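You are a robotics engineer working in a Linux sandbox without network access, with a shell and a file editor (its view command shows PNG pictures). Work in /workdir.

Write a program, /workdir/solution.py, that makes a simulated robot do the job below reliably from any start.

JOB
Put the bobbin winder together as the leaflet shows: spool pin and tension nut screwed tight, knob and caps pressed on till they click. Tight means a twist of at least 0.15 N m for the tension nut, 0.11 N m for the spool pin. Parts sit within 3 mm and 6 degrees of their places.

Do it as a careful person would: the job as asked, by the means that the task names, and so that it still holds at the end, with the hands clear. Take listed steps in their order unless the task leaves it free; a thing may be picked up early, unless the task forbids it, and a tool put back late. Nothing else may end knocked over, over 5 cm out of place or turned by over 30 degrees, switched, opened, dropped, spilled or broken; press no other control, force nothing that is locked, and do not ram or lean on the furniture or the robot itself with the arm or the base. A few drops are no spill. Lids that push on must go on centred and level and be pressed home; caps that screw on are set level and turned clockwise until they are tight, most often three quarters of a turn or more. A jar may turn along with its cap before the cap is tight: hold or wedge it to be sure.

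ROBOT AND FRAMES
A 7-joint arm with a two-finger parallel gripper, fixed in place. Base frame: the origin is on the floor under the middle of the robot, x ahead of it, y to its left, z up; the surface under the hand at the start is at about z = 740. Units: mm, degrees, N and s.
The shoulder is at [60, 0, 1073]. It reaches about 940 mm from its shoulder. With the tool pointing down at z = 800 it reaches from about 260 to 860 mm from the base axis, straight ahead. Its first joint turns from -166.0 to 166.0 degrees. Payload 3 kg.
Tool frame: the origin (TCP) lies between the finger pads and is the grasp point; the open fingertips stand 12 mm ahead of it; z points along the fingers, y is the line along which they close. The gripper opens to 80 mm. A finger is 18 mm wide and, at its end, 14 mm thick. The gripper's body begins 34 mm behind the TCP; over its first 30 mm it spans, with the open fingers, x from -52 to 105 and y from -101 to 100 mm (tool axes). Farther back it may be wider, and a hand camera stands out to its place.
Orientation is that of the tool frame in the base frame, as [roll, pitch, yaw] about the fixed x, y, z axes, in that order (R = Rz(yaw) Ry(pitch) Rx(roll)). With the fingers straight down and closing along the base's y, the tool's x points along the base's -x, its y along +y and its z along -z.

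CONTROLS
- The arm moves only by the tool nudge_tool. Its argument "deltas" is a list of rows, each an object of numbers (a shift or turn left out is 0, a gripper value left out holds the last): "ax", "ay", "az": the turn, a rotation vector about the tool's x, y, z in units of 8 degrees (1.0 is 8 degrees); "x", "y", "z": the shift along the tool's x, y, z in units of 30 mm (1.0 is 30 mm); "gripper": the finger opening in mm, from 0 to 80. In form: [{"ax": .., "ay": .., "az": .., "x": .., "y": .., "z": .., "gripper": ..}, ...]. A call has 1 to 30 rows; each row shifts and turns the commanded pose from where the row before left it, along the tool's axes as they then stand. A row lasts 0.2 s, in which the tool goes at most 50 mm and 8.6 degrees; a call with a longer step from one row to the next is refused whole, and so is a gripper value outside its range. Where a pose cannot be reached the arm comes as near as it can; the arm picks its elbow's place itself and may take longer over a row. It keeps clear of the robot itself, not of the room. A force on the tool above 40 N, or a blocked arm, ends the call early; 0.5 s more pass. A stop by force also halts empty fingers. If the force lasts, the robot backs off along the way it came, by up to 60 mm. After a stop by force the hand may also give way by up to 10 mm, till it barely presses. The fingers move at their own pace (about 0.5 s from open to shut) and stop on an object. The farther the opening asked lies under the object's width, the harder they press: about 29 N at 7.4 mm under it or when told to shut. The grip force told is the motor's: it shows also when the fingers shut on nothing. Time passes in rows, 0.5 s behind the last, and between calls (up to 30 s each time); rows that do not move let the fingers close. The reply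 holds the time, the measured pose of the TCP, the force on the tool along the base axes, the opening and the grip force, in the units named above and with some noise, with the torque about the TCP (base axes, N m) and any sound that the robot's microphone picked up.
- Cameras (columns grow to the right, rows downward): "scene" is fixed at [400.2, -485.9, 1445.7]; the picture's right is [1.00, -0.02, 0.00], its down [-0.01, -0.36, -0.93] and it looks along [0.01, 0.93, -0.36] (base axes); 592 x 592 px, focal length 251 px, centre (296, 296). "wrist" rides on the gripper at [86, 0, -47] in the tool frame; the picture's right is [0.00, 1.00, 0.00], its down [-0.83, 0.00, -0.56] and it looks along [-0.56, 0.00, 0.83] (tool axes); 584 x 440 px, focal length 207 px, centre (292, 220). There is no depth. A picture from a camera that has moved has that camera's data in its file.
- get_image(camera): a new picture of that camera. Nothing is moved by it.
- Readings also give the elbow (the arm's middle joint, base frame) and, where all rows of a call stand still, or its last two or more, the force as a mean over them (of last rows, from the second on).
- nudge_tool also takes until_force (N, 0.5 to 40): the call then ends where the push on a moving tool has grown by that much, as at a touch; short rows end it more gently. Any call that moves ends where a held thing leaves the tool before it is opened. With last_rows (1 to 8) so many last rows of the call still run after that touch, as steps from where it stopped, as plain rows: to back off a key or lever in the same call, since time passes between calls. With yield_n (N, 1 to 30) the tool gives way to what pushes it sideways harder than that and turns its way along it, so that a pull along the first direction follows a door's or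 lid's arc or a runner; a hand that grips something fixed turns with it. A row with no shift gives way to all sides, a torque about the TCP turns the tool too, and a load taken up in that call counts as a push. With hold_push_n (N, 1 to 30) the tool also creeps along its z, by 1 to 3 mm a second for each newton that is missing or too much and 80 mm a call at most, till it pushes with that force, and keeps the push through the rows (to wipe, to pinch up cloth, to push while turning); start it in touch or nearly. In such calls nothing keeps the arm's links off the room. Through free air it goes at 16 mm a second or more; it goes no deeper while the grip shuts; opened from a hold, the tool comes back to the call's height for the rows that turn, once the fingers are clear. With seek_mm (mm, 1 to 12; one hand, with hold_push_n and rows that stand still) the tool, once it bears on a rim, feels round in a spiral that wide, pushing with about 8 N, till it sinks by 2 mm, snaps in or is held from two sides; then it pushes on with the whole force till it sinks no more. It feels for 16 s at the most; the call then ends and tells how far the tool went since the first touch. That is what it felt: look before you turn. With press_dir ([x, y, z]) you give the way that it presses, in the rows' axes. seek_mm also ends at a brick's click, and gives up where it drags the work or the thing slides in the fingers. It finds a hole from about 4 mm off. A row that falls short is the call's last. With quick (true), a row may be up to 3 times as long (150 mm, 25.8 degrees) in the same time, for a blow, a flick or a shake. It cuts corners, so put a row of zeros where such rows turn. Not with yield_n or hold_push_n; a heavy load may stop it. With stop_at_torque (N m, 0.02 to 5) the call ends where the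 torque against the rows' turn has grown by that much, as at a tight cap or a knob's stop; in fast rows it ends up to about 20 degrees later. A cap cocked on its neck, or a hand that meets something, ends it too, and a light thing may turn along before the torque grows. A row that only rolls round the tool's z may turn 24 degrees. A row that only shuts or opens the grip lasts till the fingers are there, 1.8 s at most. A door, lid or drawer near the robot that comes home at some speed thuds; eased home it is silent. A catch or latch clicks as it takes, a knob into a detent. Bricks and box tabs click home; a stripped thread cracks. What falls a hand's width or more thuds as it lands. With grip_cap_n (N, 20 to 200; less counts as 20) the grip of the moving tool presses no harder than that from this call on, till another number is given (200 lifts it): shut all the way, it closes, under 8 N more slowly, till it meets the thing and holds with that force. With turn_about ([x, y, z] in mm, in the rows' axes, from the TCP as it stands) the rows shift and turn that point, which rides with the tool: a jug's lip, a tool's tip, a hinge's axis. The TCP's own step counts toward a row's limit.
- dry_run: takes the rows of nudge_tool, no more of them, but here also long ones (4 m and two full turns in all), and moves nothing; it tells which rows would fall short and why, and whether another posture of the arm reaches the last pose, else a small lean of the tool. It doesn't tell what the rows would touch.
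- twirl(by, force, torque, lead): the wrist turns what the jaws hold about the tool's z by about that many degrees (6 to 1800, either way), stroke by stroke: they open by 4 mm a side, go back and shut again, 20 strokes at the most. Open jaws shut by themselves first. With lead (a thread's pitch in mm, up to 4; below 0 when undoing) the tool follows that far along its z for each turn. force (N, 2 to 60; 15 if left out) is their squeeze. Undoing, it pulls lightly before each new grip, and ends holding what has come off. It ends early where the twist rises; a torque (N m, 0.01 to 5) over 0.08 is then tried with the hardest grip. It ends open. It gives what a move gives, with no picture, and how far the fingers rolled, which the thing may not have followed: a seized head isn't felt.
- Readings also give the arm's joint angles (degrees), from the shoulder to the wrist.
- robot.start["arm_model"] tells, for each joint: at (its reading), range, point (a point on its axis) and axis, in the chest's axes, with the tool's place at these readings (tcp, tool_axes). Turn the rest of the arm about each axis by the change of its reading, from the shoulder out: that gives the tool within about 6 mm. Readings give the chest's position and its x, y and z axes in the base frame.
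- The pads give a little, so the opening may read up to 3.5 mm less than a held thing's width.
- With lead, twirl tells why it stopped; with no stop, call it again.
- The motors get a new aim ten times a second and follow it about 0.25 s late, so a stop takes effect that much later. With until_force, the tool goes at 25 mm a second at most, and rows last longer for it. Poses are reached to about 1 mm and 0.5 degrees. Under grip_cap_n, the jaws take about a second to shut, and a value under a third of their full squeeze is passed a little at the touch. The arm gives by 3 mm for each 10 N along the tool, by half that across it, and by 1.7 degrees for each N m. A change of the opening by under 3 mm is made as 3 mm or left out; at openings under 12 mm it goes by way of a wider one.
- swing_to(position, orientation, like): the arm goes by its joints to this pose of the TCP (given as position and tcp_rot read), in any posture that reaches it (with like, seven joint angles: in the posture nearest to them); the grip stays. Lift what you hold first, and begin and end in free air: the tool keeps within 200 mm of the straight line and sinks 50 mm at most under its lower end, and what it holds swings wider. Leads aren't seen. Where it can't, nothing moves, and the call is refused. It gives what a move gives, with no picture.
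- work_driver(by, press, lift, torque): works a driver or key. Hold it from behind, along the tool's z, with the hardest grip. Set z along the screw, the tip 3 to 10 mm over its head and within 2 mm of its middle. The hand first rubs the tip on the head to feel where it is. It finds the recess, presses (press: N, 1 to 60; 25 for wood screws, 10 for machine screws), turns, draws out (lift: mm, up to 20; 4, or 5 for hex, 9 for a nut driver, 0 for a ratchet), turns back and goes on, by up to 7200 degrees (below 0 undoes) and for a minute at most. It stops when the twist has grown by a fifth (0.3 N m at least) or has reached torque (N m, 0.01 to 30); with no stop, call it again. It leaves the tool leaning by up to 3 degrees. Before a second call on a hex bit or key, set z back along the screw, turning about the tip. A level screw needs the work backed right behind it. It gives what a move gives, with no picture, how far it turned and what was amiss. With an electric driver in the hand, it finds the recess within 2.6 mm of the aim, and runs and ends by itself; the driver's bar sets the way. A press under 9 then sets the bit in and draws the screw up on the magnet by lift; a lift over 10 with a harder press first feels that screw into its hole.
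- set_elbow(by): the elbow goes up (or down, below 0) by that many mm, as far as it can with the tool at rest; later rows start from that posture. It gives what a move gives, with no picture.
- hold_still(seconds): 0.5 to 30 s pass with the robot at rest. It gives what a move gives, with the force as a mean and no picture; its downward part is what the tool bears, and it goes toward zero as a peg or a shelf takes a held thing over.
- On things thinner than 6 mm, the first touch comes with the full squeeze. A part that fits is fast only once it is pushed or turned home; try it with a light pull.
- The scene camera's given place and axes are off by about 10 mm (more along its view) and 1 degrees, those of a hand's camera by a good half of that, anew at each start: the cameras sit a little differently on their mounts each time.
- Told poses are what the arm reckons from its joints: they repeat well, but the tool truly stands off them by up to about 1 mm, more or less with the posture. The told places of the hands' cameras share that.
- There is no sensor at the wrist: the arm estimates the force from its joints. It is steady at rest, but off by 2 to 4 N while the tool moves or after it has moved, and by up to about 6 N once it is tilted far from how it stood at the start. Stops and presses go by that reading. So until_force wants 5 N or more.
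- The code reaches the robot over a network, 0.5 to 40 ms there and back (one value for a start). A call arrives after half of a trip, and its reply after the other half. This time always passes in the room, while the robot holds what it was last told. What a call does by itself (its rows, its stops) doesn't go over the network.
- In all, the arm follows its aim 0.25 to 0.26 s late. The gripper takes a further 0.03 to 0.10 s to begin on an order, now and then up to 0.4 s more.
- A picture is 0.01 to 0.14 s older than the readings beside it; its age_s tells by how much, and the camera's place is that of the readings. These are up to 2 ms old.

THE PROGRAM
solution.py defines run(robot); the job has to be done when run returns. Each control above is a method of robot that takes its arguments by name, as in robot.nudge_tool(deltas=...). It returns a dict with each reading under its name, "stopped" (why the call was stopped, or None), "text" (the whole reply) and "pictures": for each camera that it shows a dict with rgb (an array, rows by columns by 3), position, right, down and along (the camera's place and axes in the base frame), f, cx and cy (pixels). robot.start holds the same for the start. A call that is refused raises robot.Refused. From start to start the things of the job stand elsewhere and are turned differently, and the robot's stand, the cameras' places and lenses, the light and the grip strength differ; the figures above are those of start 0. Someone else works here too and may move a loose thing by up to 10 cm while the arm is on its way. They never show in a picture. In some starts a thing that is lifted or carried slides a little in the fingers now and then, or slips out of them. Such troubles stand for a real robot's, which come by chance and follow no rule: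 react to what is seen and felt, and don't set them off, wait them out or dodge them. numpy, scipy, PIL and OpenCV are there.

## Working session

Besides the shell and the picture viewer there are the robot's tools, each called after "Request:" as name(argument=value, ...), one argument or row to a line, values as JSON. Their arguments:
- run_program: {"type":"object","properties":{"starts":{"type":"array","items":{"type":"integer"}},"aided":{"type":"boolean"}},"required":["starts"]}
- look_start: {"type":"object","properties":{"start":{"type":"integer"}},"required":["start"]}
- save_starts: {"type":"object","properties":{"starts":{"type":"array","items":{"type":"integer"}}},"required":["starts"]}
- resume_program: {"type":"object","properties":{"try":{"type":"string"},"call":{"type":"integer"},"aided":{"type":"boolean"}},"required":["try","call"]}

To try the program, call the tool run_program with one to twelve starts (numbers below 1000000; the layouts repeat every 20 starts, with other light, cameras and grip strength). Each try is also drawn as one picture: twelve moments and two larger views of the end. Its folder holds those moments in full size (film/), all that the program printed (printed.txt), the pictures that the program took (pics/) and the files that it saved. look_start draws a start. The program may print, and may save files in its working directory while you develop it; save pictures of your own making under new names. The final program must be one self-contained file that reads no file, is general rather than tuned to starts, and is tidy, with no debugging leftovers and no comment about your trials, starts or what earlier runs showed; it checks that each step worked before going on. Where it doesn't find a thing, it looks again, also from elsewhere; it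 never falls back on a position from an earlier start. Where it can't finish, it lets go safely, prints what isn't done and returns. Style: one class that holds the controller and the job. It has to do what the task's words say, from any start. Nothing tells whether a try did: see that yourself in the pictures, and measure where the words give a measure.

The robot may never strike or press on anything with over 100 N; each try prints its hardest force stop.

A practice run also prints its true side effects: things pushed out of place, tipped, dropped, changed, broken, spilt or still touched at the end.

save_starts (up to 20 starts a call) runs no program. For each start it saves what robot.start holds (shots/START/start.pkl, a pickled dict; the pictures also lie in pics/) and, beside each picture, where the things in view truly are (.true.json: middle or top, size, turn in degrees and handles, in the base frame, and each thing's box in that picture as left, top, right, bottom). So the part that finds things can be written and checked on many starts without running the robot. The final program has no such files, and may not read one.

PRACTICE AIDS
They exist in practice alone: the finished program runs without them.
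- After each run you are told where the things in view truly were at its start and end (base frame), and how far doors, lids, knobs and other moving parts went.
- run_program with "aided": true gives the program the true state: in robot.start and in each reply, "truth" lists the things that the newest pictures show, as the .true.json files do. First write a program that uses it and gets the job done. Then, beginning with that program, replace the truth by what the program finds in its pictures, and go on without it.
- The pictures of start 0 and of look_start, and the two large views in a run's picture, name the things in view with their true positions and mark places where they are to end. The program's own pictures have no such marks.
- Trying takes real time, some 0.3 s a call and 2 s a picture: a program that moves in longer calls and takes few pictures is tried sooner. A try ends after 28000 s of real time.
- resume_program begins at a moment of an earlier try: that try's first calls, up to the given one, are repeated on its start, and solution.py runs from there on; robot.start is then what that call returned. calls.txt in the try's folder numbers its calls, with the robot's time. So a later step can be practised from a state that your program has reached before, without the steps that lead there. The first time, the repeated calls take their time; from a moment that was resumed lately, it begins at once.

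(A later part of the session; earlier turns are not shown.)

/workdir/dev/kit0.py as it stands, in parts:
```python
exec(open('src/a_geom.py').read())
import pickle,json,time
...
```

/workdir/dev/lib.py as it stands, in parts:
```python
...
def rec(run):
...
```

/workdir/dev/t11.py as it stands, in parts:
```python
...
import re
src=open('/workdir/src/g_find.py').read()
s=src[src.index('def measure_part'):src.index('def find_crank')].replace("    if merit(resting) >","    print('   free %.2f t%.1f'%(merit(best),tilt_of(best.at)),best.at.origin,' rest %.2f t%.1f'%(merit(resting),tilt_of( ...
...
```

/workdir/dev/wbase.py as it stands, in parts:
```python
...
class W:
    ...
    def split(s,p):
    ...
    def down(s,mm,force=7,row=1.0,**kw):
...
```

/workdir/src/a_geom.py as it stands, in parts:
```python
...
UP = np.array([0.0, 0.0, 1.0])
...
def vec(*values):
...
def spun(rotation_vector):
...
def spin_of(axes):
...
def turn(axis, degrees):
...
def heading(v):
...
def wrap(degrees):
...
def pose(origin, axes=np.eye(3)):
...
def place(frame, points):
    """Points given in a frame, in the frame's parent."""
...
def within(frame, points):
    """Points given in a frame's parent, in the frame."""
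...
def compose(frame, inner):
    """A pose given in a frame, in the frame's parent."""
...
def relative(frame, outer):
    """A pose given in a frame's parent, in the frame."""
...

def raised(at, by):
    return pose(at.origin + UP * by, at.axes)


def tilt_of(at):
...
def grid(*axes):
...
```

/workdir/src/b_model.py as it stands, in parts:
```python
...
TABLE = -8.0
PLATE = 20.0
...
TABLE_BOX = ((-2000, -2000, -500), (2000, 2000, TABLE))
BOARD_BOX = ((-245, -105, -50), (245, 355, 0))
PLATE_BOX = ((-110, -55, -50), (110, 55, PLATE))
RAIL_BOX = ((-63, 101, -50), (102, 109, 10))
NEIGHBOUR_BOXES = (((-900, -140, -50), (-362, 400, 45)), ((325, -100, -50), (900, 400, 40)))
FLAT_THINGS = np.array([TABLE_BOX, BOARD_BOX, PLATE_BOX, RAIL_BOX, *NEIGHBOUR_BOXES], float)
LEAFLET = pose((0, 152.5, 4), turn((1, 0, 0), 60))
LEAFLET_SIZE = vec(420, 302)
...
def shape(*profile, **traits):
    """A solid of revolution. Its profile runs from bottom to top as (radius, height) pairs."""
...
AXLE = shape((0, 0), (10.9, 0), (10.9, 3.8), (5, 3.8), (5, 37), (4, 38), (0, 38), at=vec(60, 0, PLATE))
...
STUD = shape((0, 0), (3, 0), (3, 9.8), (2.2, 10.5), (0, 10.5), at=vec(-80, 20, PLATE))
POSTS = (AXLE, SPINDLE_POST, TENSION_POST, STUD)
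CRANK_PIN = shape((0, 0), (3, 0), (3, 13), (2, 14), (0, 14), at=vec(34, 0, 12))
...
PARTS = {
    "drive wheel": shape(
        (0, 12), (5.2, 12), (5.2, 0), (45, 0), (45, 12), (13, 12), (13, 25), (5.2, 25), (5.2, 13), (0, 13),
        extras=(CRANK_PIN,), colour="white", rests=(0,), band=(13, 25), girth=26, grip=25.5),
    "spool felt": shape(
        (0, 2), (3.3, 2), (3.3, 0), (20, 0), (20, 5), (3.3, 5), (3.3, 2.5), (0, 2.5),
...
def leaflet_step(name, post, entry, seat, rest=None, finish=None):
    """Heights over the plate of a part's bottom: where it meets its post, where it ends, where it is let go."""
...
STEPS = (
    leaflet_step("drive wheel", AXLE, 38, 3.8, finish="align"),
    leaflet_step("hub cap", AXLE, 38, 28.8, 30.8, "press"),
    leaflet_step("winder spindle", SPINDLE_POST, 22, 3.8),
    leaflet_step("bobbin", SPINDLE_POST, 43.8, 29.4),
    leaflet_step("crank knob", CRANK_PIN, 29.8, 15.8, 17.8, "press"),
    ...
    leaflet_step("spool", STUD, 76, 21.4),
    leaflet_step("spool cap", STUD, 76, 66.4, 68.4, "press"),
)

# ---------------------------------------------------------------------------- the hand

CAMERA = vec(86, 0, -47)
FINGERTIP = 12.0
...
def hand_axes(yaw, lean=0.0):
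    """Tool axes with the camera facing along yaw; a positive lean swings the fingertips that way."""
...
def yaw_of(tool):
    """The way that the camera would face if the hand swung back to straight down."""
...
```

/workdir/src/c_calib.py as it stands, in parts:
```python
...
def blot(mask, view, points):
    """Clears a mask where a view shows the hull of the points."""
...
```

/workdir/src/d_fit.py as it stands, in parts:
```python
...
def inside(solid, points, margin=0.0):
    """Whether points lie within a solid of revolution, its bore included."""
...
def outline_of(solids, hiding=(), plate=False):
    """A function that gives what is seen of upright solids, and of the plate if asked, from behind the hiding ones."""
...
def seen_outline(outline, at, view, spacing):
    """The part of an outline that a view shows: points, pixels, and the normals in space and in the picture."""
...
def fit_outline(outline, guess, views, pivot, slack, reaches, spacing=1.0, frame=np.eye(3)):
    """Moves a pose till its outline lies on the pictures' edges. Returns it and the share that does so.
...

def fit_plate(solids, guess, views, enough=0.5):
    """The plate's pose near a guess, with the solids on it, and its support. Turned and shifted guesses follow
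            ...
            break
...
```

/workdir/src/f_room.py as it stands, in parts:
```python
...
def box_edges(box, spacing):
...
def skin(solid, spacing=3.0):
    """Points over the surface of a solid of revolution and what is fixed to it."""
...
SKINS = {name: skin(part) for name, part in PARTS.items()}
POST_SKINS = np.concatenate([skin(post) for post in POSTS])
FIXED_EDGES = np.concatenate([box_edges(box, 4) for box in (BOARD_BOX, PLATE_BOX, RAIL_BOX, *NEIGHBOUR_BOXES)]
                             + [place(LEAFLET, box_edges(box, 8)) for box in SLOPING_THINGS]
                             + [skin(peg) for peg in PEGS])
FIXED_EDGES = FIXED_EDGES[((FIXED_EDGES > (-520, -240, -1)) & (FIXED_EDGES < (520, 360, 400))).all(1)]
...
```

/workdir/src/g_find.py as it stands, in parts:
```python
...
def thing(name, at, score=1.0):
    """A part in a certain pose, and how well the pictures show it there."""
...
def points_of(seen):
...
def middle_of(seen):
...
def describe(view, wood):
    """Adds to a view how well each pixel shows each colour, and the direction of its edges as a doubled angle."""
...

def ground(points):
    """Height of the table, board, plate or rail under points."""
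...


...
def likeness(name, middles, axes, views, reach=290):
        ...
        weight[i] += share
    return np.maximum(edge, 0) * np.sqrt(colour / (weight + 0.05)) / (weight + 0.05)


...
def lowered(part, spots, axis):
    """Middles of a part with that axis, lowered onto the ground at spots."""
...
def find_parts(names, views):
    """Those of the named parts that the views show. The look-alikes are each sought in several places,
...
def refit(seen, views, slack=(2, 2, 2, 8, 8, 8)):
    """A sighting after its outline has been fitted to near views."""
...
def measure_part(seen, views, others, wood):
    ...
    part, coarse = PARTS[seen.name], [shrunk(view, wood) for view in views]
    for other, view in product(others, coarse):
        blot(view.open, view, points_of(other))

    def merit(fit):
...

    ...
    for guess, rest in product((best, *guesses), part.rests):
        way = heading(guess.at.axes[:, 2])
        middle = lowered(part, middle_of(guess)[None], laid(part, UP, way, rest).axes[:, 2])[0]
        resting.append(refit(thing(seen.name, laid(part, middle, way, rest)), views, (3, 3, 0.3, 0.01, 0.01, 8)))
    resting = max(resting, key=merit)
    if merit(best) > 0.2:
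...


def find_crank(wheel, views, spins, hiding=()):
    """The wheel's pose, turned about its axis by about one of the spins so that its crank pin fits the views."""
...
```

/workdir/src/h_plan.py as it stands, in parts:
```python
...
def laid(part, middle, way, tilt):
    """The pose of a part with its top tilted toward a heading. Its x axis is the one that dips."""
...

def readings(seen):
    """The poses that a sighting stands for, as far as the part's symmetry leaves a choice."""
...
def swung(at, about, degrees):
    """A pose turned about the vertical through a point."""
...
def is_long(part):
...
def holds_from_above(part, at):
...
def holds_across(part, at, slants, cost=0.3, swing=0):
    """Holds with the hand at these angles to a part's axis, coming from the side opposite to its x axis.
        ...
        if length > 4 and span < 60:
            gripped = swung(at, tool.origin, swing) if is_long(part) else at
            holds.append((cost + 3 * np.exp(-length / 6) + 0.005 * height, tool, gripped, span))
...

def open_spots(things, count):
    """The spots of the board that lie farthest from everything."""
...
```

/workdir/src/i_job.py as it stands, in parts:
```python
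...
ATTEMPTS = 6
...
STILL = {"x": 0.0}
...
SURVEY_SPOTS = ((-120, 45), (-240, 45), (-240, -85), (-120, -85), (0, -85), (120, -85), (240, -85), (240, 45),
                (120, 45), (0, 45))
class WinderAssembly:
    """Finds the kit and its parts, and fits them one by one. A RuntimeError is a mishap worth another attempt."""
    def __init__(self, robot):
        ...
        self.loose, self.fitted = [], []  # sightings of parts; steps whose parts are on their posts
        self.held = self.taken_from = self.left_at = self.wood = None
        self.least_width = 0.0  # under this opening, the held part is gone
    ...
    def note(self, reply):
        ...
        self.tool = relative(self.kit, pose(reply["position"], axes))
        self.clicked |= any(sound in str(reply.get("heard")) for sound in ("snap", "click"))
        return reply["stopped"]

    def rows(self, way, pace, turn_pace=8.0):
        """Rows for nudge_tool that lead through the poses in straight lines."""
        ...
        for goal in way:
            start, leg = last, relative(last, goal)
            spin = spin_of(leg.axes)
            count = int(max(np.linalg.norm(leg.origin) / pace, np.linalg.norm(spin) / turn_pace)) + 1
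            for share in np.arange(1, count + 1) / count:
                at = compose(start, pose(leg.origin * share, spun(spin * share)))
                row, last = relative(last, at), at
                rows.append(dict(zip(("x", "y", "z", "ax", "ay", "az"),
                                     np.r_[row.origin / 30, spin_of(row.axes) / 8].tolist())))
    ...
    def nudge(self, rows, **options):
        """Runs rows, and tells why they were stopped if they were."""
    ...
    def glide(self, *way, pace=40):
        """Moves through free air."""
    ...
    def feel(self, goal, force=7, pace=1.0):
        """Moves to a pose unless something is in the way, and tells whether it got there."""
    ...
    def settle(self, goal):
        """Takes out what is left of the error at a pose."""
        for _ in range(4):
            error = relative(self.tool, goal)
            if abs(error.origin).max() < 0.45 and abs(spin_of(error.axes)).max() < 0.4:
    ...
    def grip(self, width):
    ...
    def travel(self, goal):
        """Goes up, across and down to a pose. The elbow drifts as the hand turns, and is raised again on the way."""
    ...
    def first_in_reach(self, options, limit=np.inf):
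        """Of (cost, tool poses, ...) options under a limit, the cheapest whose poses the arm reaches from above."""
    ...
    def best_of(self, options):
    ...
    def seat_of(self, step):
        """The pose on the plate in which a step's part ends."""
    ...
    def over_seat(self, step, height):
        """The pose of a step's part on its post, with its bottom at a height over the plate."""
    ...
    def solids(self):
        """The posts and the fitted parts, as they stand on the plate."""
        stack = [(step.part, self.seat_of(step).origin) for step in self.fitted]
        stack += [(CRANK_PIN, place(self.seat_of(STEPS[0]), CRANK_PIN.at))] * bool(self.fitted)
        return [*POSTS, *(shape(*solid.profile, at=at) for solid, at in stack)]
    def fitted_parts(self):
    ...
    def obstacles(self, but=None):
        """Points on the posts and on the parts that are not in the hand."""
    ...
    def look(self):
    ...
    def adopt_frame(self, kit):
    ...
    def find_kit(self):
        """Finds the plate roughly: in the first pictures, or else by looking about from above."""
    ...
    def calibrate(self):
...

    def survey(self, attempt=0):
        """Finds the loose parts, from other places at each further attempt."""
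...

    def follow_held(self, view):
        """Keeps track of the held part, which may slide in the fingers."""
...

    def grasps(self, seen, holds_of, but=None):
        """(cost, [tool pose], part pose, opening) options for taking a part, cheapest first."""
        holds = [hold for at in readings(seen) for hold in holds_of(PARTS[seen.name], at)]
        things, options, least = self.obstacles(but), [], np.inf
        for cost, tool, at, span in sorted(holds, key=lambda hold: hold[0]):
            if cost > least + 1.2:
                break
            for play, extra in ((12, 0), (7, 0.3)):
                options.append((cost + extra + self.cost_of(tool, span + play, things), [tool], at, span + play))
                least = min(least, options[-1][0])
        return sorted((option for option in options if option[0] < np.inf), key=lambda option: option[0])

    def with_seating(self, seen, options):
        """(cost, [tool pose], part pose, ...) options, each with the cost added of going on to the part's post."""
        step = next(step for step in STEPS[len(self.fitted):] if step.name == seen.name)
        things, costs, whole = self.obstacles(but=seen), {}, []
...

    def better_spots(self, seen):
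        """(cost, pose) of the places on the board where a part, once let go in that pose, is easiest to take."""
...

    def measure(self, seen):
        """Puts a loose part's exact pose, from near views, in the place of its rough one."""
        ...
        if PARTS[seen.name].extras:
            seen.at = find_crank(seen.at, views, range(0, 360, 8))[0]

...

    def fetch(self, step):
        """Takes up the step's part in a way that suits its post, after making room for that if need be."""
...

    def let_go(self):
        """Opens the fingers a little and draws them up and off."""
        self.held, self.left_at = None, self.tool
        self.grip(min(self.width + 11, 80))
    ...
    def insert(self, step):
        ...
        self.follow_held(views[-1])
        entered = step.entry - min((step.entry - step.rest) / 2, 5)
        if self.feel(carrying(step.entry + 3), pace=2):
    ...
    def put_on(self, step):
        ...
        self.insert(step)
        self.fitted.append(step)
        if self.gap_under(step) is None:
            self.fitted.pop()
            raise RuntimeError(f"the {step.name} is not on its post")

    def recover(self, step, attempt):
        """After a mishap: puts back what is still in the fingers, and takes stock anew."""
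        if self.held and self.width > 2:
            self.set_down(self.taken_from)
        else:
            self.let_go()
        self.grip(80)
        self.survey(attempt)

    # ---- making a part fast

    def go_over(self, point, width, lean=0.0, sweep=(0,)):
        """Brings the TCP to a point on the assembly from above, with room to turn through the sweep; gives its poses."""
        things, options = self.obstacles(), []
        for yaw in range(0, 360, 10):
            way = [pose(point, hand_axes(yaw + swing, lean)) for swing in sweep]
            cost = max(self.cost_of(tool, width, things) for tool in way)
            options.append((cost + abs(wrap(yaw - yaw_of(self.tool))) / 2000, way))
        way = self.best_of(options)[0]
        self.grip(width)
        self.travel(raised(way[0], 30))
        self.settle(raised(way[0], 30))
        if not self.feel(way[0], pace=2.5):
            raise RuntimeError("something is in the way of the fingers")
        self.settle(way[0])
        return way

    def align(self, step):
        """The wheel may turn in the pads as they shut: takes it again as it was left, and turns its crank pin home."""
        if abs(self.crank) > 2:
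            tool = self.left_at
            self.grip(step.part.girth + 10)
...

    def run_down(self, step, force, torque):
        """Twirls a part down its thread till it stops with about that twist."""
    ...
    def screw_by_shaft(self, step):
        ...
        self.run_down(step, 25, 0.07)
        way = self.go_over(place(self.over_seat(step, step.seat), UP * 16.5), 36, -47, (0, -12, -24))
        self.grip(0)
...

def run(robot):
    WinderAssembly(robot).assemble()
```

```bash
cd /workdir && cp -r src old/src_020 && python3 - <<'EOF'
def sub(p,old,new,cnt=1):
    s=open(p).read(); assert s.count(old)>=1,(p,old); assert cnt==0 or s.count(old)==cnt,(p,old,s.count(old)); open(p,'w').write(s.replace(old,new))
def between(p,a,b,new):
    s=open(p).read(); i=s.index(a); j=s.index(b,i) if b else len(s); open(p,'w').write(s[:i]+new+s[j:])
A,B,D,F,G,H,I=['src/'+n for n in('a_geom.py','b_model.py','d_fit.py','f_room.py','g_find.py','h_plan.py','i_job.py')]

# geometry
sub(A,'''def raised(at, by):
    return pose(at.origin + UP * by, at.axes)
''','''def shifted(at, by):
    return pose(at.origin + by, at.axes)


def raised(at, by):
    return shifted(at, UP * by)


def toward(start, goal, share):
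    """The pose that lies that share of the straight way from start to goal."""
    leg = relative(start, goal)
    return compose(start, pose(leg.origin * share, spun(spin_of(leg.axes) * share)))
''')

# model
sub(B,'''leaflet_step("drive wheel", AXLE, 38, 3.8, finish="align"),''','''leaflet_step("drive wheel", AXLE, 38, 3.8),''')
sub(B,'''    leaflet_step("spool cap", STUD, 76, 66.4, 68.4, "press"),
)
''','''    leaflet_step("spool cap", STUD, 76, 66.4, 68.4, "press"),
)
WHEEL, KNOB = STEPS[0], STEPS[4]
WHEEL_FACE = PLATE + WHEEL.seat + CRANK_PIN.at[2]
''')
sub(B,'''PLATE_BOX = ((-110, -55, -50), (110, 55, PLATE))
''','''PLATE_BOX = ((-110, -55, -50), (110, 55, PLATE))
PLATE_BOX_WITH_PLAY = ((-112.5, -57.5, -50), (112.5, 57.5, PLATE))
''')
sub(B,"[TABLE_BOX, BOARD_BOX, PLATE_BOX, RAIL_BOX, *NEIGHBOUR_BOXES]","[TABLE_BOX, BOARD_BOX, PLATE_BOX_WITH_PLAY, RAIL_BOX, *NEIGHBOUR_BOXES]")
sub(F,"[box_edges(box, 4) for box in (BOARD_BOX, PLATE_BOX, RAIL_BOX, *NEIGHBOUR_BOXES)]","[box_edges(box, 4) for box in FLAT_THINGS[1:]]")

# plate search
between(D,'def fit_plate(',None,'''def fit_plate(solids, guess, views, enough=0.5, reach=7):
    """The plate's pose near a guess, with the solids on it, and its support. Turned guesses follow, and others
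    shifted by up to reach, until one fits well enough."""
    outline, best = outline_of(solids, plate=True), (guess, 0.0)
    shifts = sorted(grid(*[np.arange(-reach, reach + 1, 7)] * 2, [0]).reshape(-1, 3), key=np.linalg.norm)
    for shift, spin in product(shifts, (0, 3, -3)):
        at, _ = fit_outline(outline, compose(guess, pose(shift, turn(UP, spin))), views, UP * PLATE,
                            (8, 8, 0.5, 0.001, 0.001, 5), (10, 6, 6, 4, 3), 2.5)
        fit = fit_outline(outline, at, views, UP * PLATE, (3, 3, 1, 0.001, 0.001, 2), (3, 2, 1.5, 1.25, 1.25), 1.2)
        best = max(best, fit, key=lambda fit: fit[1])
        if best[1] > enough:
            break
    return best
''')

# finding
between(G,'def ground(points):','@cache','''def hide_known(view, known):
    """Closes a view to the search where it shows known things. The wheel's face stays open: parts may lie on it."""
    for seen in known:
        if seen.name == WHEEL.name:
            pixels = seen_outline(outline_of([WHEEL.part, CRANK_PIN]), seen.at, view, 1.5)[1]
            for pixel in np.round(pixels).astype(int).tolist():
                cv2.circle(view.open, pixel, 3, 0, -1)
        else:
            blot(view.open, view, points_of(seen))


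def ground(points):
    """Height of the table, board, plate, rail or wheel under points."""
    height, x, y = np.full(points.shape[:-1], TABLE), points[..., 0], points[..., 1]
    for low, high in (BOARD_BOX, PLATE_BOX, RAIL_BOX):
        height[(x > low[0]) & (x < high[0]) & (y > low[1]) & (y < high[1])] = high[2]
    height[np.hypot(x - AXLE.at[0], y - AXLE.at[1]) < WHEEL.part.radius] = WHEEL_FACE
    return height


''')
between(G,'def find_crank(',None,'''def find_crank(wheel, handle, views, spins):
    """The wheel's pose, turned about its axis by about one of the spins so that its handle fits the views."""
    outline, slack = outline_of([shape(*handle.profile, at=CRANK_PIN.at)]), (0.7, 0.3, 0.3, 0.01, 0.01, 8)
    guesses = [pose(wheel.origin, wheel.axes @ turn(UP, spin)) for spin in spins]
    fits = [fit_outline(outline, at, views, vec(0, 0, 0), slack, (6, 4, 2, 1.25), 0.6, at.axes) for at in guesses]
    return max(fits, key=lambda fit: fit[1])
''')
sub(G,'''    for other, view in product(others, coarse):
        blot(view.open, view, points_of(other))
''','''    for view in coarse:
        hide_known(view, others)
''')
sub(G,'''    return np.maximum(edge, 0) * np.sqrt(colour / (weight + 0.05)) / (weight + 0.05)
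''','''    x, _, ahead = within(LEAFLET, middles).T
    possible = (ahead > 0) | (abs(x) > LEAFLET_SIZE[0] / 2)
    return possible * np.maximum(edge, 0) * np.sqrt(colour / (weight + 0.05)) / (weight + 0.05)
''')

# planning
between(H,'def open_spots(',None,'''def slides_free(name, start, goal, things):
    """Whether a part gets from one pose to another without running into things or into a step of the ground."""
    points, hits = np.r_[things, FIXED_EDGES], []
    points = points[np.linalg.norm(points - start.origin, axis=1) < 150]
    for share in np.linspace(0, 1, 16):
        at = toward(start, goal, share)
        own = place(at, SKINS[name])
        hits.append((inside(PARTS[name], within(at, points), 0.5).sum(), (ground(own) - own[:, 2]).max() - 1.5))
    return (np.array(hits) <= np.maximum(hits[0], 0)).all()


def openness(spots, things):
    """How far each spot lies, seen from above, from things and from the edges of the ground."""
    points = np.r_[things, FIXED_EDGES[abs(FIXED_EDGES[:, 2]) < 30]][:, :2]
    return np.array([np.linalg.norm(points - spot[:2], axis=1).min() for spot in spots])


def open_spots(things, count):
    """The spots of the board that lie farthest from everything."""
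    spots = grid(np.arange(-220, 221, 20.0), np.arange(-80, 121, 20.0), [0.0]).reshape(-1, 3)
    room, chosen = openness(spots, things) * (ground(spots) == 0), []
    for _ in range(count):
        chosen.append(spots[room.argmax()])
        room[np.linalg.norm(spots - chosen[-1], axis=1) < 35] = 0
    return np.array(chosen)


def slides(seen, things):
    """(cost, shift) of the straight slides that take a part out into the open, the best first."""
    middle, options = middle_of(seen), []
    for way, length in product(range(0, 360, 15), (25, 45, 70, 100)):
        shift = turn(UP, way)[:, 0] * length
        level, later = ground(middle + np.outer((0, 1), shift))
        if slides_free(seen.name, seen.at, shifted(seen.at, shift), things):
            room = min(openness([middle + shift], things)[0], 50)
            options.append((abs(level - later) / 15 + length / 100 - room / 12, shift))
    return sorted(options, key=lambda option: option[0])


def fingertips_on(seen):
    """Tool poses with the lowest edge of the shut fingertips on top of a part, over its middle."""
    points, middle = points_of(seen), middle_of(seen)
    top = np.r_[middle[:2], points[np.linalg.norm((points - middle)[:, :2], axis=1) < 11, 2].max()]
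    return [compose(pose(top, hand_axes(yaw, lean)), pose((-9 * np.sign(lean), 0, -FINGERTIP)))
            for yaw, lean in product(range(0, 360, 15), (0, 20, -20, 40, -40))]
''')

# job
between(I,'        self.clicked |= any(','        return reply["stopped"]','''        for sound in str(reply.get("heard")).split(", "):
            self.clicked = sound in ("snap", "click") or self.clicked and sound != "pop"
''')
between(I,'            start, leg = last, relative(last, goal)','                rows.append(dict(','''            start, leg = last, relative(last, goal)
            count = int(max(np.linalg.norm(leg.origin) / pace, np.linalg.norm(spin_of(leg.axes)) / turn_pace)) + 1
            for share in np.arange(1, count + 1) / count:
                at = toward(start, goal, share)
                row, last = relative(last, at), at
''')
sub(I,"self.held = self.taken_from = self.left_at = self.wood = None","self.held = self.taken_from = self.wood = None")
sub(I,"self.held, self.left_at = None, self.tool","self.held = None")
sub(I,"self.seat_of(STEPS[0])","self.seat_of(WHEEL)")
between(I,'    def survey(self','    def follow_held(','''    def find_plate_again(self):
        """The board slides more easily than the plate does on it: moves the kit frame along with the plate."""
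        views = []
        for spot in ((-30, -40, 150), (-30, 45, 150)):
            self.travel(pose(spot, hand_axes(90)))
            views.append(self.look())
        self.follow_plate(views, reach=35)
        twist = heading(self.plate.axes[:, 0])
        move = pose(self.plate.origin * (1, 1, 0), turn(UP, twist - np.clip(twist, -1.5, 1.5)))
        self.plate = relative(move, self.plate)
        self.adopt_frame(compose(self.kit, move))

    def survey(self, attempt=0):
        """Finds the loose parts, from other places at each further attempt."""
        yaw, shift = ((90, (0, 0)), (60, (-25, 20)), (120, (25, -15)), (150, (-30, 10)))[attempt % 4]
        views = []
        for spot in SURVEY_SPOTS:
            self.travel(pose((*np.add(spot, shift), 150), hand_axes(yaw)))
            views.append(self.look())
            describe(views[-1], self.wood)
            hide_known(views[-1], self.fitted_parts())
            for post in POSTS:
                blot(views[-1].open, views[-1], place(self.plate, skin(post)))
        self.loose = find_parts([step.name for step in STEPS[len(self.fitted):]], views)

    def follow_plate(self, views, reach=7):
        """Keeps track of the plate, which is free to slide, and of the wheel's turn on it."""
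        plate, support = fit_plate(self.solids(), self.plate, views, 0.6 * self.clarity, reach)
        if support < 0.4 * self.clarity or np.linalg.norm(plate.origin - self.plate.origin) > 2 * reach:
            raise RuntimeError("the plate is not where it was")
        self.plate = plate
        if self.fitted:
            handle = KNOB.part if KNOB in self.fitted else CRANK_PIN
            wheel, support = find_crank(self.over_seat(WHEEL, WHEEL.seat), handle, views, (0, 8, -8, 16, -16))
            if support > 0.4:
                self.crank = heading(within(self.plate, place(wheel, CRANK_PIN.at)) - AXLE.at)

''')
between(I,'    def grasps(self','    def with_seating(','''    def grasps(self, seen, holds_of, but=None):
        """(cost, [tool pose], part pose, opening) options for taking a part, cheapest first."""
        holds = [(*hold, at) for at in readings(seen) for hold in holds_of(PARTS[seen.name], at)]
        things, options, least = self.obstacles(but), [], np.inf
        for cost, tool, gripped, span, at in sorted(holds, key=lambda hold: hold[0]):
            if cost > least + 1.2:
                break
            for play, extra in ((12, 0), (7, 0.3)):
                total = cost + extra + self.cost_of(tool, span + play, things)
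                if total < np.inf and (gripped is at or slides_free(seen.name, at, gripped, self.obstacles(seen))):
                    options.append((total, [tool], gripped, span + play))
                    least = min(least, total)
        return sorted(options, key=lambda option: option[0])

''')
between(I,'    def better_spots(self','    def measure(self','''    def better_spots(self, seen, rest):
        """(cost, pose) of the places on the board where a part, let go in that pose to settle at the tilt rest,
        is then easiest to take."""
        part, things, tilt = PARTS[seen.name], self.obstacles(but=seen), tilt_of(seen.at)
        release, options = rest + 18 * (tilt > rest + 45), []
        for spot, way in product(open_spots(things, 6), range(0, 360, 30)):
            at, dropped = laid_on_ground(part, spot, way, rest), laid_on_ground(part, spot, way, release)
            holds = holds_across(part, at, (rest - 42, rest - 26)) if rest else holds_from_above(part, at)[::4]
            options += [(cost + self.cost_of(tool, span + 12, things), [tool], at, dropped)
                        for cost, tool, _, span in holds]
        options = [option for option in options if option[0] < np.inf]
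        spots = {}
        for (cost, *_), (whole, *_, dropped) in zip(options, self.with_seating(seen, options)):
            spots.setdefault(id(dropped), []).append((min(whole, cost + 5), dropped))
        return sorted((min(spot, key=lambda way: way[0]) for spot in spots.values()), key=lambda spot: spot[0])[:20]

    def ways_to_better_spot(self, seen):
        """Grasps with a second tool pose that lays a part down, or stands it up, where it is easier to take."""
        things, tilt, options = self.obstacles(but=seen), tilt_of(seen.at), []
        rest = min(PARTS[seen.name].rests, key=lambda rest: abs(rest - tilt))
        spots = self.better_spots(seen, rest)
        if rest and tilt < 135:
            spots += [(cost + 2, target) for cost, target in self.better_spots(seen, 0)]
        for (cost, way, at, width), (later, target) in product(self.grasps(seen, holds_for_moving)[:40], spots):
            tool = compose(target, relative(at, way[0]))
            if tilt_of(tool) > 115:
                options.append((cost + later + self.cost_of(raised(tool, 1), width, things), way + [tool], at, width))
        return options

''')
sub(H,'''def readings(seen):''','''def laid_on_ground(part, spot, way, tilt):
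    return laid(part, lowered(part, spot[None], laid(part, spot, way, tilt).axes[:, 2])[0], way, tilt)


def readings(seen):''')
sub(H,"gripped = swung(at, tool.origin, swing) if is_long(part) else at","gripped = swung(at, tool.origin, swing) if swing and is_long(part) else at")
sub(G,'''        way = heading(guess.at.axes[:, 2])
        middle = lowered(part, middle_of(guess)[None], laid(part, UP, way, rest).axes[:, 2])[0]
        resting.append(refit(thing(seen.name, laid(part, middle, way, rest)), views, (3, 3, 0.3, 0.01, 0.01, 8)))
''','''        at = laid_on_ground(part, middle_of(guess), heading(guess.at.axes[:, 2]), rest)
        resting.append(refit(thing(seen.name, at), views, (3, 3, 0.3, 0.01, 0.01, 8)))
''')
sub(I,"find_crank(seen.at, views, range(0, 360, 8))","find_crank(seen.at, CRANK_PIN, views, range(0, 360, 8))")
between(I,'    def fetch(self','    def let_go(','''    def drag(self, seen):
        """Slides a part out into the open under the shut fingertips, where they find no room to take it."""
        things = self.obstacles(but=seen)
        starts = sorted(((self.cost_of(tool, 0, things), tool) for tool in fingertips_on(seen)), key=lambda s: s[0])
        options = []
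        for (cost, tool), (later, shift) in product(starts[:12], slides(seen, things)[:12]):
            way = [shifted(tool, shift * share) for share in np.linspace(0, 1, 7)]
            options.append((later + max(cost, *(self.cost_of(at, 0, things) for at in way[1:])), way[::6], shift))
        (tool, _), shift = self.best_of(options)
        self.grip(0)
        self.travel(raised(tool, 20))
        self.feel(raised(tool, -4), 6)
        self.nudge(self.rows([shifted(self.tool, shift)], 3.5), hold_push_n=7, press_dir=(-self.tool.axes[2]).tolist())
        self.nudge(self.rows([raised(self.tool, 35)], 15))
        seen.at = shifted(seen.at, shift)

    def fetch(self, step):
        """Takes up the step's part in a way that suits its post, after making room for that if need be."""
        for bearable in (3, 3.5, 4, 5, 6, np.inf):
            sightings = [seen for seen in self.loose if seen.name == step.name]
            if not sightings:
                raise RuntimeError(f"the {step.name} is not to be seen")
            seen = max(sightings, key=lambda seen: seen.score)
            self.measure(seen)
            ways = self.with_seating(seen, self.grasps(seen, holds_for_post))
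            option = self.first_in_reach(ways, bearable)
            if option or not self.make_room(seen):
                option = option or self.first_in_reach(ways, max(bearable, 6))
                if option:
                    return self.take(seen, *option[1:])
                self.drag(seen)
        raise RuntimeError("there is no room for the hand")

''')
between(I,'        entered = step.entry - min(','    # ---- making a part fast','''        self.fitted.append(step)
        entered = step.entry - min((step.entry - step.rest) / 2, 5)
        if self.feel(carrying(step.entry + 3), pace=2):
            self.settle(carrying(step.entry + 3))
            self.feel(carrying(step.rest - 1.5))
        if height() > entered:
            self.nudge([STILL] * 5, hold_push_n=8, seek_mm=4, press_dir=(-self.tool.axes[2]).tolist())
            self.feel(raised(self.tool, min(step.rest - 1.5 - height(), -1)))
        if height() > entered:
            self.fitted.pop()
            raise RuntimeError(f"the {step.name} does not go on its post")
        self.let_go()

    def put_on(self, step):
        """Gets a part onto its post and sees that it is there. One that slips over its post may well land on it."""
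        if step not in self.fitted:
            self.fetch(step)
            self.insert(step)
        if self.gap_under(step) is None:
            self.fitted.pop()
            raise RuntimeError(f"the {step.name} is not on its post")

    def free_hand(self):
        """Puts back what is still in the fingers, and opens them."""
        if self.held and self.width > 2:
            self.least_width = 2
            self.set_down(self.taken_from)
        else:
            self.let_go()
        self.grip(80)

    def take_stock(self, attempt):
        self.find_plate_again()
        self.survey(attempt)

''')
between(I,'    def go_over(self','    def run_down(','''    def go_over(self, point, width, lean=0.0, sweep=(0,), yaws=range(0, 360, 10)):
        """Brings the TCP down to a point on the assembly, with room to turn through the sweep; gives its poses."""
        things, options = self.obstacles(), []
        for yaw in yaws:
            way = [pose(point, hand_axes(yaw + swing, lean)) for swing in sweep]
            cost = max(self.cost_of(tool, width, things) for tool in way)
            options.append((cost + abs(wrap(yaw - yaw_of(self.tool))) / 2000, way))
        way = self.best_of(options)[0]
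        self.grip(width)
        self.travel(raised(way[0], 30))
        self.settle(raised(way[0], 30))
        if not self.feel(way[0], pace=2.5):
            raise RuntimeError("something is in the way of the fingers")
        self.settle(way[0])
        return way

    def align(self, step):
        """The wheel turns freely: brings its crank back in line with the plate by shutting the fingers on it there."""
        if abs(self.crank) > 2.5:
            height = KNOB.part.grip if KNOB in self.fitted else FINGERTIP + 3
            self.go_over(place(self.plate, AXLE.at + CRANK_PIN.at + UP * (step.seat + height)), 56,
                         yaws=(0, 180, 15, -15, 165, 195))
            self.grip(0)
            self.let_go()
            self.crank = 0.0
            if self.gap_under(step) is None or abs(self.crank) > 4:
                raise RuntimeError("the crank does not point along the plate")

    def press(self, step):
        """Presses a part with the shut fingertips till it has clicked and is down."""
        home = place(self.over_seat(step, step.seat), UP * (step.part.height + FINGERTIP))
        tool = self.go_over(home + UP * 6, 0)[0]
        for force in (33, 40, 40):
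            self.nudge(self.rows([raised(tool, -34)], 1.2), until_force=force)
            gap = self.tool.origin[2] - home[2]
            if self.clicked and gap < 1.5:
                break
        self.glide(raised(self.tool, 25), pace=15)
        if gap > (2.8 if self.clicked else 1.0):
            raise RuntimeError(f"the {step.name} has not clicked home")

''')
sub(I,"        for _ in range(4):\n            stopped = self.note(self.robot.twirl","        for _ in range(7):\n            stopped = self.note(self.robot.twirl")
between(I,'        way = self.go_over(place(self.over_seat(step, step.seat), UP * 16.5)','def run(robot)','''        way = self.go_over(place(self.over_seat(step, step.seat), UP * 16.5), 36, -47, (0, -14, -28))
        self.grip(0)
        stopped = self.nudge(self.rows(way[2:], 5, 1.5), stop_at_torque=0.25)
        if wrap(yaw_of(self.tool) - yaw_of(way[1])) > 1:  # the torque is told only roughly: half the turn is the least
            self.nudge(self.rows(way[1:2], 5, 1.5))
        self.let_go()
        if not stopped:
            raise RuntimeError(f"the {step.name} has not come tight")

    # ---- the job

    def persist(self, action, step, take_stock=False):
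        """Tries an action till it works, freeing the hand after each mishap."""
        for attempt in range(ATTEMPTS):
            try:
                if attempt:
                    self.free_hand()
                if attempt and take_stock:
                    self.take_stock(attempt)
                return action(step)
            except (RuntimeError, self.robot.Refused) as mishap:
                print(f"{step.name}: {mishap}")
        raise RuntimeError(f"no way was found to fit the {step.name}")

    def carry_out(self, step):
        finishes = {"press": self.press, "screw by the rim": self.screw_by_rim,
                    "screw by the shaft": self.screw_by_shaft}
        self.clicked = False
        self.persist(self.put_on, step, take_stock=True)
        if step.finish:
            self.persist(finishes[step.finish], step)
        self.persist(self.align, WHEEL)

    def retire(self):
        """Takes the hand clear of the work, empty."""
        try:
            self.free_hand()
            self.travel(pose((0, -60, 220), hand_axes(90)))
        except (RuntimeError, self.robot.Refused):
            self.let_go()

    def assemble(self):
        to_do = list(STEPS)
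        try:
            self.find_kit()
            self.calibrate()
            self.survey()
            while to_do:
                self.carry_out(to_do[0])
                to_do.pop(0)
            self.persist(self.gap_under, KNOB)
            self.persist(self.align, WHEEL)
            print("The bobbin winder is assembled.")
        except (RuntimeError, self.robot.Refused) as failure:
            print(f"Stopped: {failure}. Not done: {', '.join(step.name for step in to_do) or 'the last check'}.")
        self.retire()


''')
EOF
./build.sh final && cat > dev/absent.py <<'EOF'
from lib import *
from collections import defaultdict
R=defaultdict(list)
for f in sorted(glob.glob('/workdir/runs/%s*/rec.pkl'%sys.argv[1]))[int(sys.argv[2])::2]:
    d,V=rec(f.split('/')[-2])
    G=[v for v in V if 'gap_under' in v.tag]
    for a,b in zip(G[::2],G[1::2]):
        if not a.tag.startswith('put_on') and STEPS[a.fitted-1].name!='spool pin': continue
        if a.tag.startswith('put_on') and STEPS[a.fitted-1].name=='spool pin': continue
        w=WinderAssembly.__new__(WinderAssembly); w.plate=a.plate; w.crank=a.crank; w.fitted=list(STEPS[:a.fitted])
        w.plate=fit_plate(w.solids(),w.plate,[a,b],0.35)[0]
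        for k,lab in ((a.fitted-1,'on'),(a.fitted,'absent')):
            if k>12: continue
            step=STEPS[k]
            if lab=='absent' and step.post is not STEPS[k-1].post: continue
            fits=[refit(thing(step.name,w.over_seat(step,h)),[a,b],(1,1,2,1,1,0.01)) for h in np.arange(step.seat,step.rest+4,3)]
            best=max(fits,key=lambda x:x.score); R[k,step.name,lab].append('%.2f/%.1f'%(best.score,best.at.origin[2]-w.over_seat(step,step.seat).origin[2]))
for k in sorted(R): print(*k,' '.join(R[k][:7]))
EOF
(python3 dev/absent.py 020 0 > /tmp/a0.txt &); python3 dev/absent.py 020 1 > /tmp/a1.txt; sleep 8; sort -n /tmp/a0.txt /tmp/a1.txt | awk '{k=$1; for(i=2;i<=NF&&$i!~/\//;i++)k=k" "$i; v=""; for(;i<=NF;i++)v=v" "$i; if(k in a)a[k]=a[k] v; else {a[k]=v; o[n++]=k}} END{for(i=0;i<n;i++)print o[i]":"a[o[i]]}'
```

```text
1650 solution.py
0 drive wheel on: 0.79/0.3 0.91/-0.1 0.78/0.0 0.81/0.2 0.91/0.0 0.84/0.1 0.83/0.2 0.87/0.3 0.90/-0.0 0.89/0.0 0.86/0.1 0.86/0.1
1 hub cap absent: 0.14/-1.2 0.17/-1.2 0.16/-1.5 0.11/-1.2 0.18/-1.7 0.15/-1.5 0.18/-1.1 0.11/-1.2 0.27/3.4 0.21/-1.4 0.19/-1.4 0.12/3.7
1 hub cap on: 0.60/1.1 0.89/1.4 0.64/1.4 0.62/1.1 0.91/1.5 0.69/0.9 0.66/0.9 0.77/1.0 0.86/1.4 0.86/1.3 0.87/1.4 0.80/1.0
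2 winder spindle on: 0.58/-0.5 0.76/-0.1 0.60/-0.3 0.55/-1.1 0.78/0.0 0.62/-0.4 0.64/-0.1 0.68/-0.0 0.77/-0.1 0.75/-0.3 0.67/-0.5
3 bobbin absent: 0.15/0.2 0.14/4.1 0.26/-1.1 0.26/0.5 0.24/0.3 0.19/-0.8 0.19/2.3 0.22/-0.9 0.14/0.5 0.15/1.4 0.23/3.6
3 bobbin on: 0.67/0.4 0.72/0.5 0.84/0.1 0.84/0.4 0.83/0.4 0.69/0.4 0.67/0.6 0.83/0.9 0.70/0.4 0.62/0.4 0.80/0.3
4 crank knob on: 0.73/1.0 0.80/0.9 0.92/1.1 0.87/1.2 0.93/0.9 0.87/1.0 0.77/1.0 0.97/0.8 0.78/1.1 0.81/1.3 0.78/1.1
5 tension disc on: 0.57/0.8 0.80/1.2 0.56/0.7 0.53/0.9 0.78/0.9 0.62/1.1 0.59/1.0 0.71/0.7 0.80/0.5 0.75/0.7 0.69/0.5
6 tension disc absent: 0.56/-2.6 0.80/-2.3 0.56/-2.8 0.53/-2.6 0.79/-2.6 0.62/-2.4 0.59/-2.5 0.69/-2.6 0.79/-2.6 0.76/-2.8 0.69/-3.0
6 tension disc on: 0.53/0.9 0.68/1.0 0.82/0.5 0.77/1.0 0.79/0.9 0.65/0.8 0.63/1.1 0.78/1.4 0.63/0.8 0.55/1.1 0.80/1.4
7 tension spring absent: 0.14/0.7 0.15/1.5 0.27/2.9 0.28/3.1 0.26/0.3 0.16/1.0 0.15/3.2 0.23/3.5 0.11/1.6 0.07/0.5 0.25/3.3
7 tension spring on: 0.43/0.8 0.61/0.3 0.41/-0.4 0.47/0.7 0.69/0.6 0.49/-1.0 0.42/-0.5 0.70/-0.3 0.66/-0.2 0.70/-0.2 0.45/-0.5
8 tension nut absent: 0.10/-0.1 0.26/0.5 0.15/0.3 0.11/-0.2 0.28/-0.1 0.18/-0.5 0.14/-0.5 0.31/0.1 0.32/2.9 0.28/-0.2 0.17/-0.4
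8 tension nut on: 0.66/5.5 0.80/5.9 0.64/5.5 0.49/5.7 0.77/5.8 0.69/5.1 0.63/5.8 0.74/5.9 0.84/5.7 0.80/5.8 0.63/5.5
9 spool pin on: 0.56/4.7 0.59/0.1 0.72/5.6 0.88/-0.2 0.63/5.0 0.70/-0.0 0.55/5.8 0.61/5.9 0.73/0.3 0.74/5.0 0.71/0.1 0.76/6.0 0.88/0.0 0.73/0.4
10 spool felt absent: 0.13/10.5 0.17/17.4 0.12/15.3 0.11/8.0 0.18/13.4 0.21/4.0 0.19/-2.0 0.14/10.2 0.13/-0.2 0.15/21.2 0.18/11.9 0.12/10.0 0.12/19.5 0.09/15.4
10 spool felt on: 0.46/-0.6 0.64/-0.1 0.67/0.0 0.63/0.0 0.70/0.2 0.69/0.4 0.53/-0.0 0.82/0.0 0.57/-0.7
11 spool absent: 0.06/3.0 0.05/3.3 0.18/3.6 0.09/3.1 0.08/2.8 0.10/2.8 0.13/3.1 0.05/-0.4 0.03/3.4
11 spool on: 0.62/-0.4 0.82/0.1 0.70/0.6 0.68/0.5 0.67/-0.1 0.71/0.7 0.82/0.2 0.79/-0.1 0.73/-0.1
12 spool cap absent: 0.09/0.8 0.17/3.4 0.12/5.1 0.07/2.7 0.18/3.0 0.06/3.5 0.19/2.9 0.14/3.8 0.11/4.0
12 spool cap on: 0.70/1.5 0.81/1.6 0.72/2.1 0.74/1.9 0.73/2.4 0.77/2.1 0.80/1.8 0.80/1.6 0.76/1.5
```

```bash
cd /workdir && ls && wc -l src/*.py dev/*.py && cat build.sh
```

```text
build.sh
dev
old
pics
runs
shots
solution.py
src
start0
tab.py
v
   122 src/a_geom.py
   144 src/b_model.py
   125 src/c_calib.py
   139 src/d_fit.py
    48 src/f_room.py
   266 src/g_find.py
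   161 src/h_plan.py
   645 src/i_job.py
    15 dev/_resume.py
    17 dev/_x.py
    18 dev/absent.py
    26 dev/arm.py
    34 dev/ba0.py
    32 dev/ba1.py
    37 dev/basic.py
    77 dev/cal1.py
    25 dev/chk.py
    30 dev/col.py
    76 dev/debug.py
    18 dev/det.py
    29 dev/diag.py
    18 dev/exp.py
    19 dev/hand.py
    20 dev/held.py
    12 dev/jumps.py
    29 dev/kit0.py
     9 dev/lay.py
    10 dev/leaf.py
    39 dev/lib.py
    89 dev/met.py
    23 dev/met1.py
    33 dev/met2.py
    22 dev/mkresume.py
    10 dev/mont.py
    23 dev/plan.py
   157 dev/proto1.py
    12 dev/show.py
    66 dev/survey0.py
    15 dev/t1.py
    11 dev/t10.py
    22 dev/t11.py
    19 dev/t2.py
    16 dev/t3.py
    21 dev/t4.py
    14 dev/t5.py
    17 dev/t6.py
    10 dev/t7.py
     6 dev/t8.py
    10 dev/t9.py
    10 dev/tr.py
    14 dev/tr2.py
   135 dev/wbase.py
  2995 total
#!/bin/sh
cd /workdir
if [ "$1" = final ]; then cat src/*.py > solution.py; else cat src/*.py dev/debug.py $1 > solution.py; fi
python3 -c "import ast;ast.parse(open('solution.py').read())" && wc -l solution.py
```

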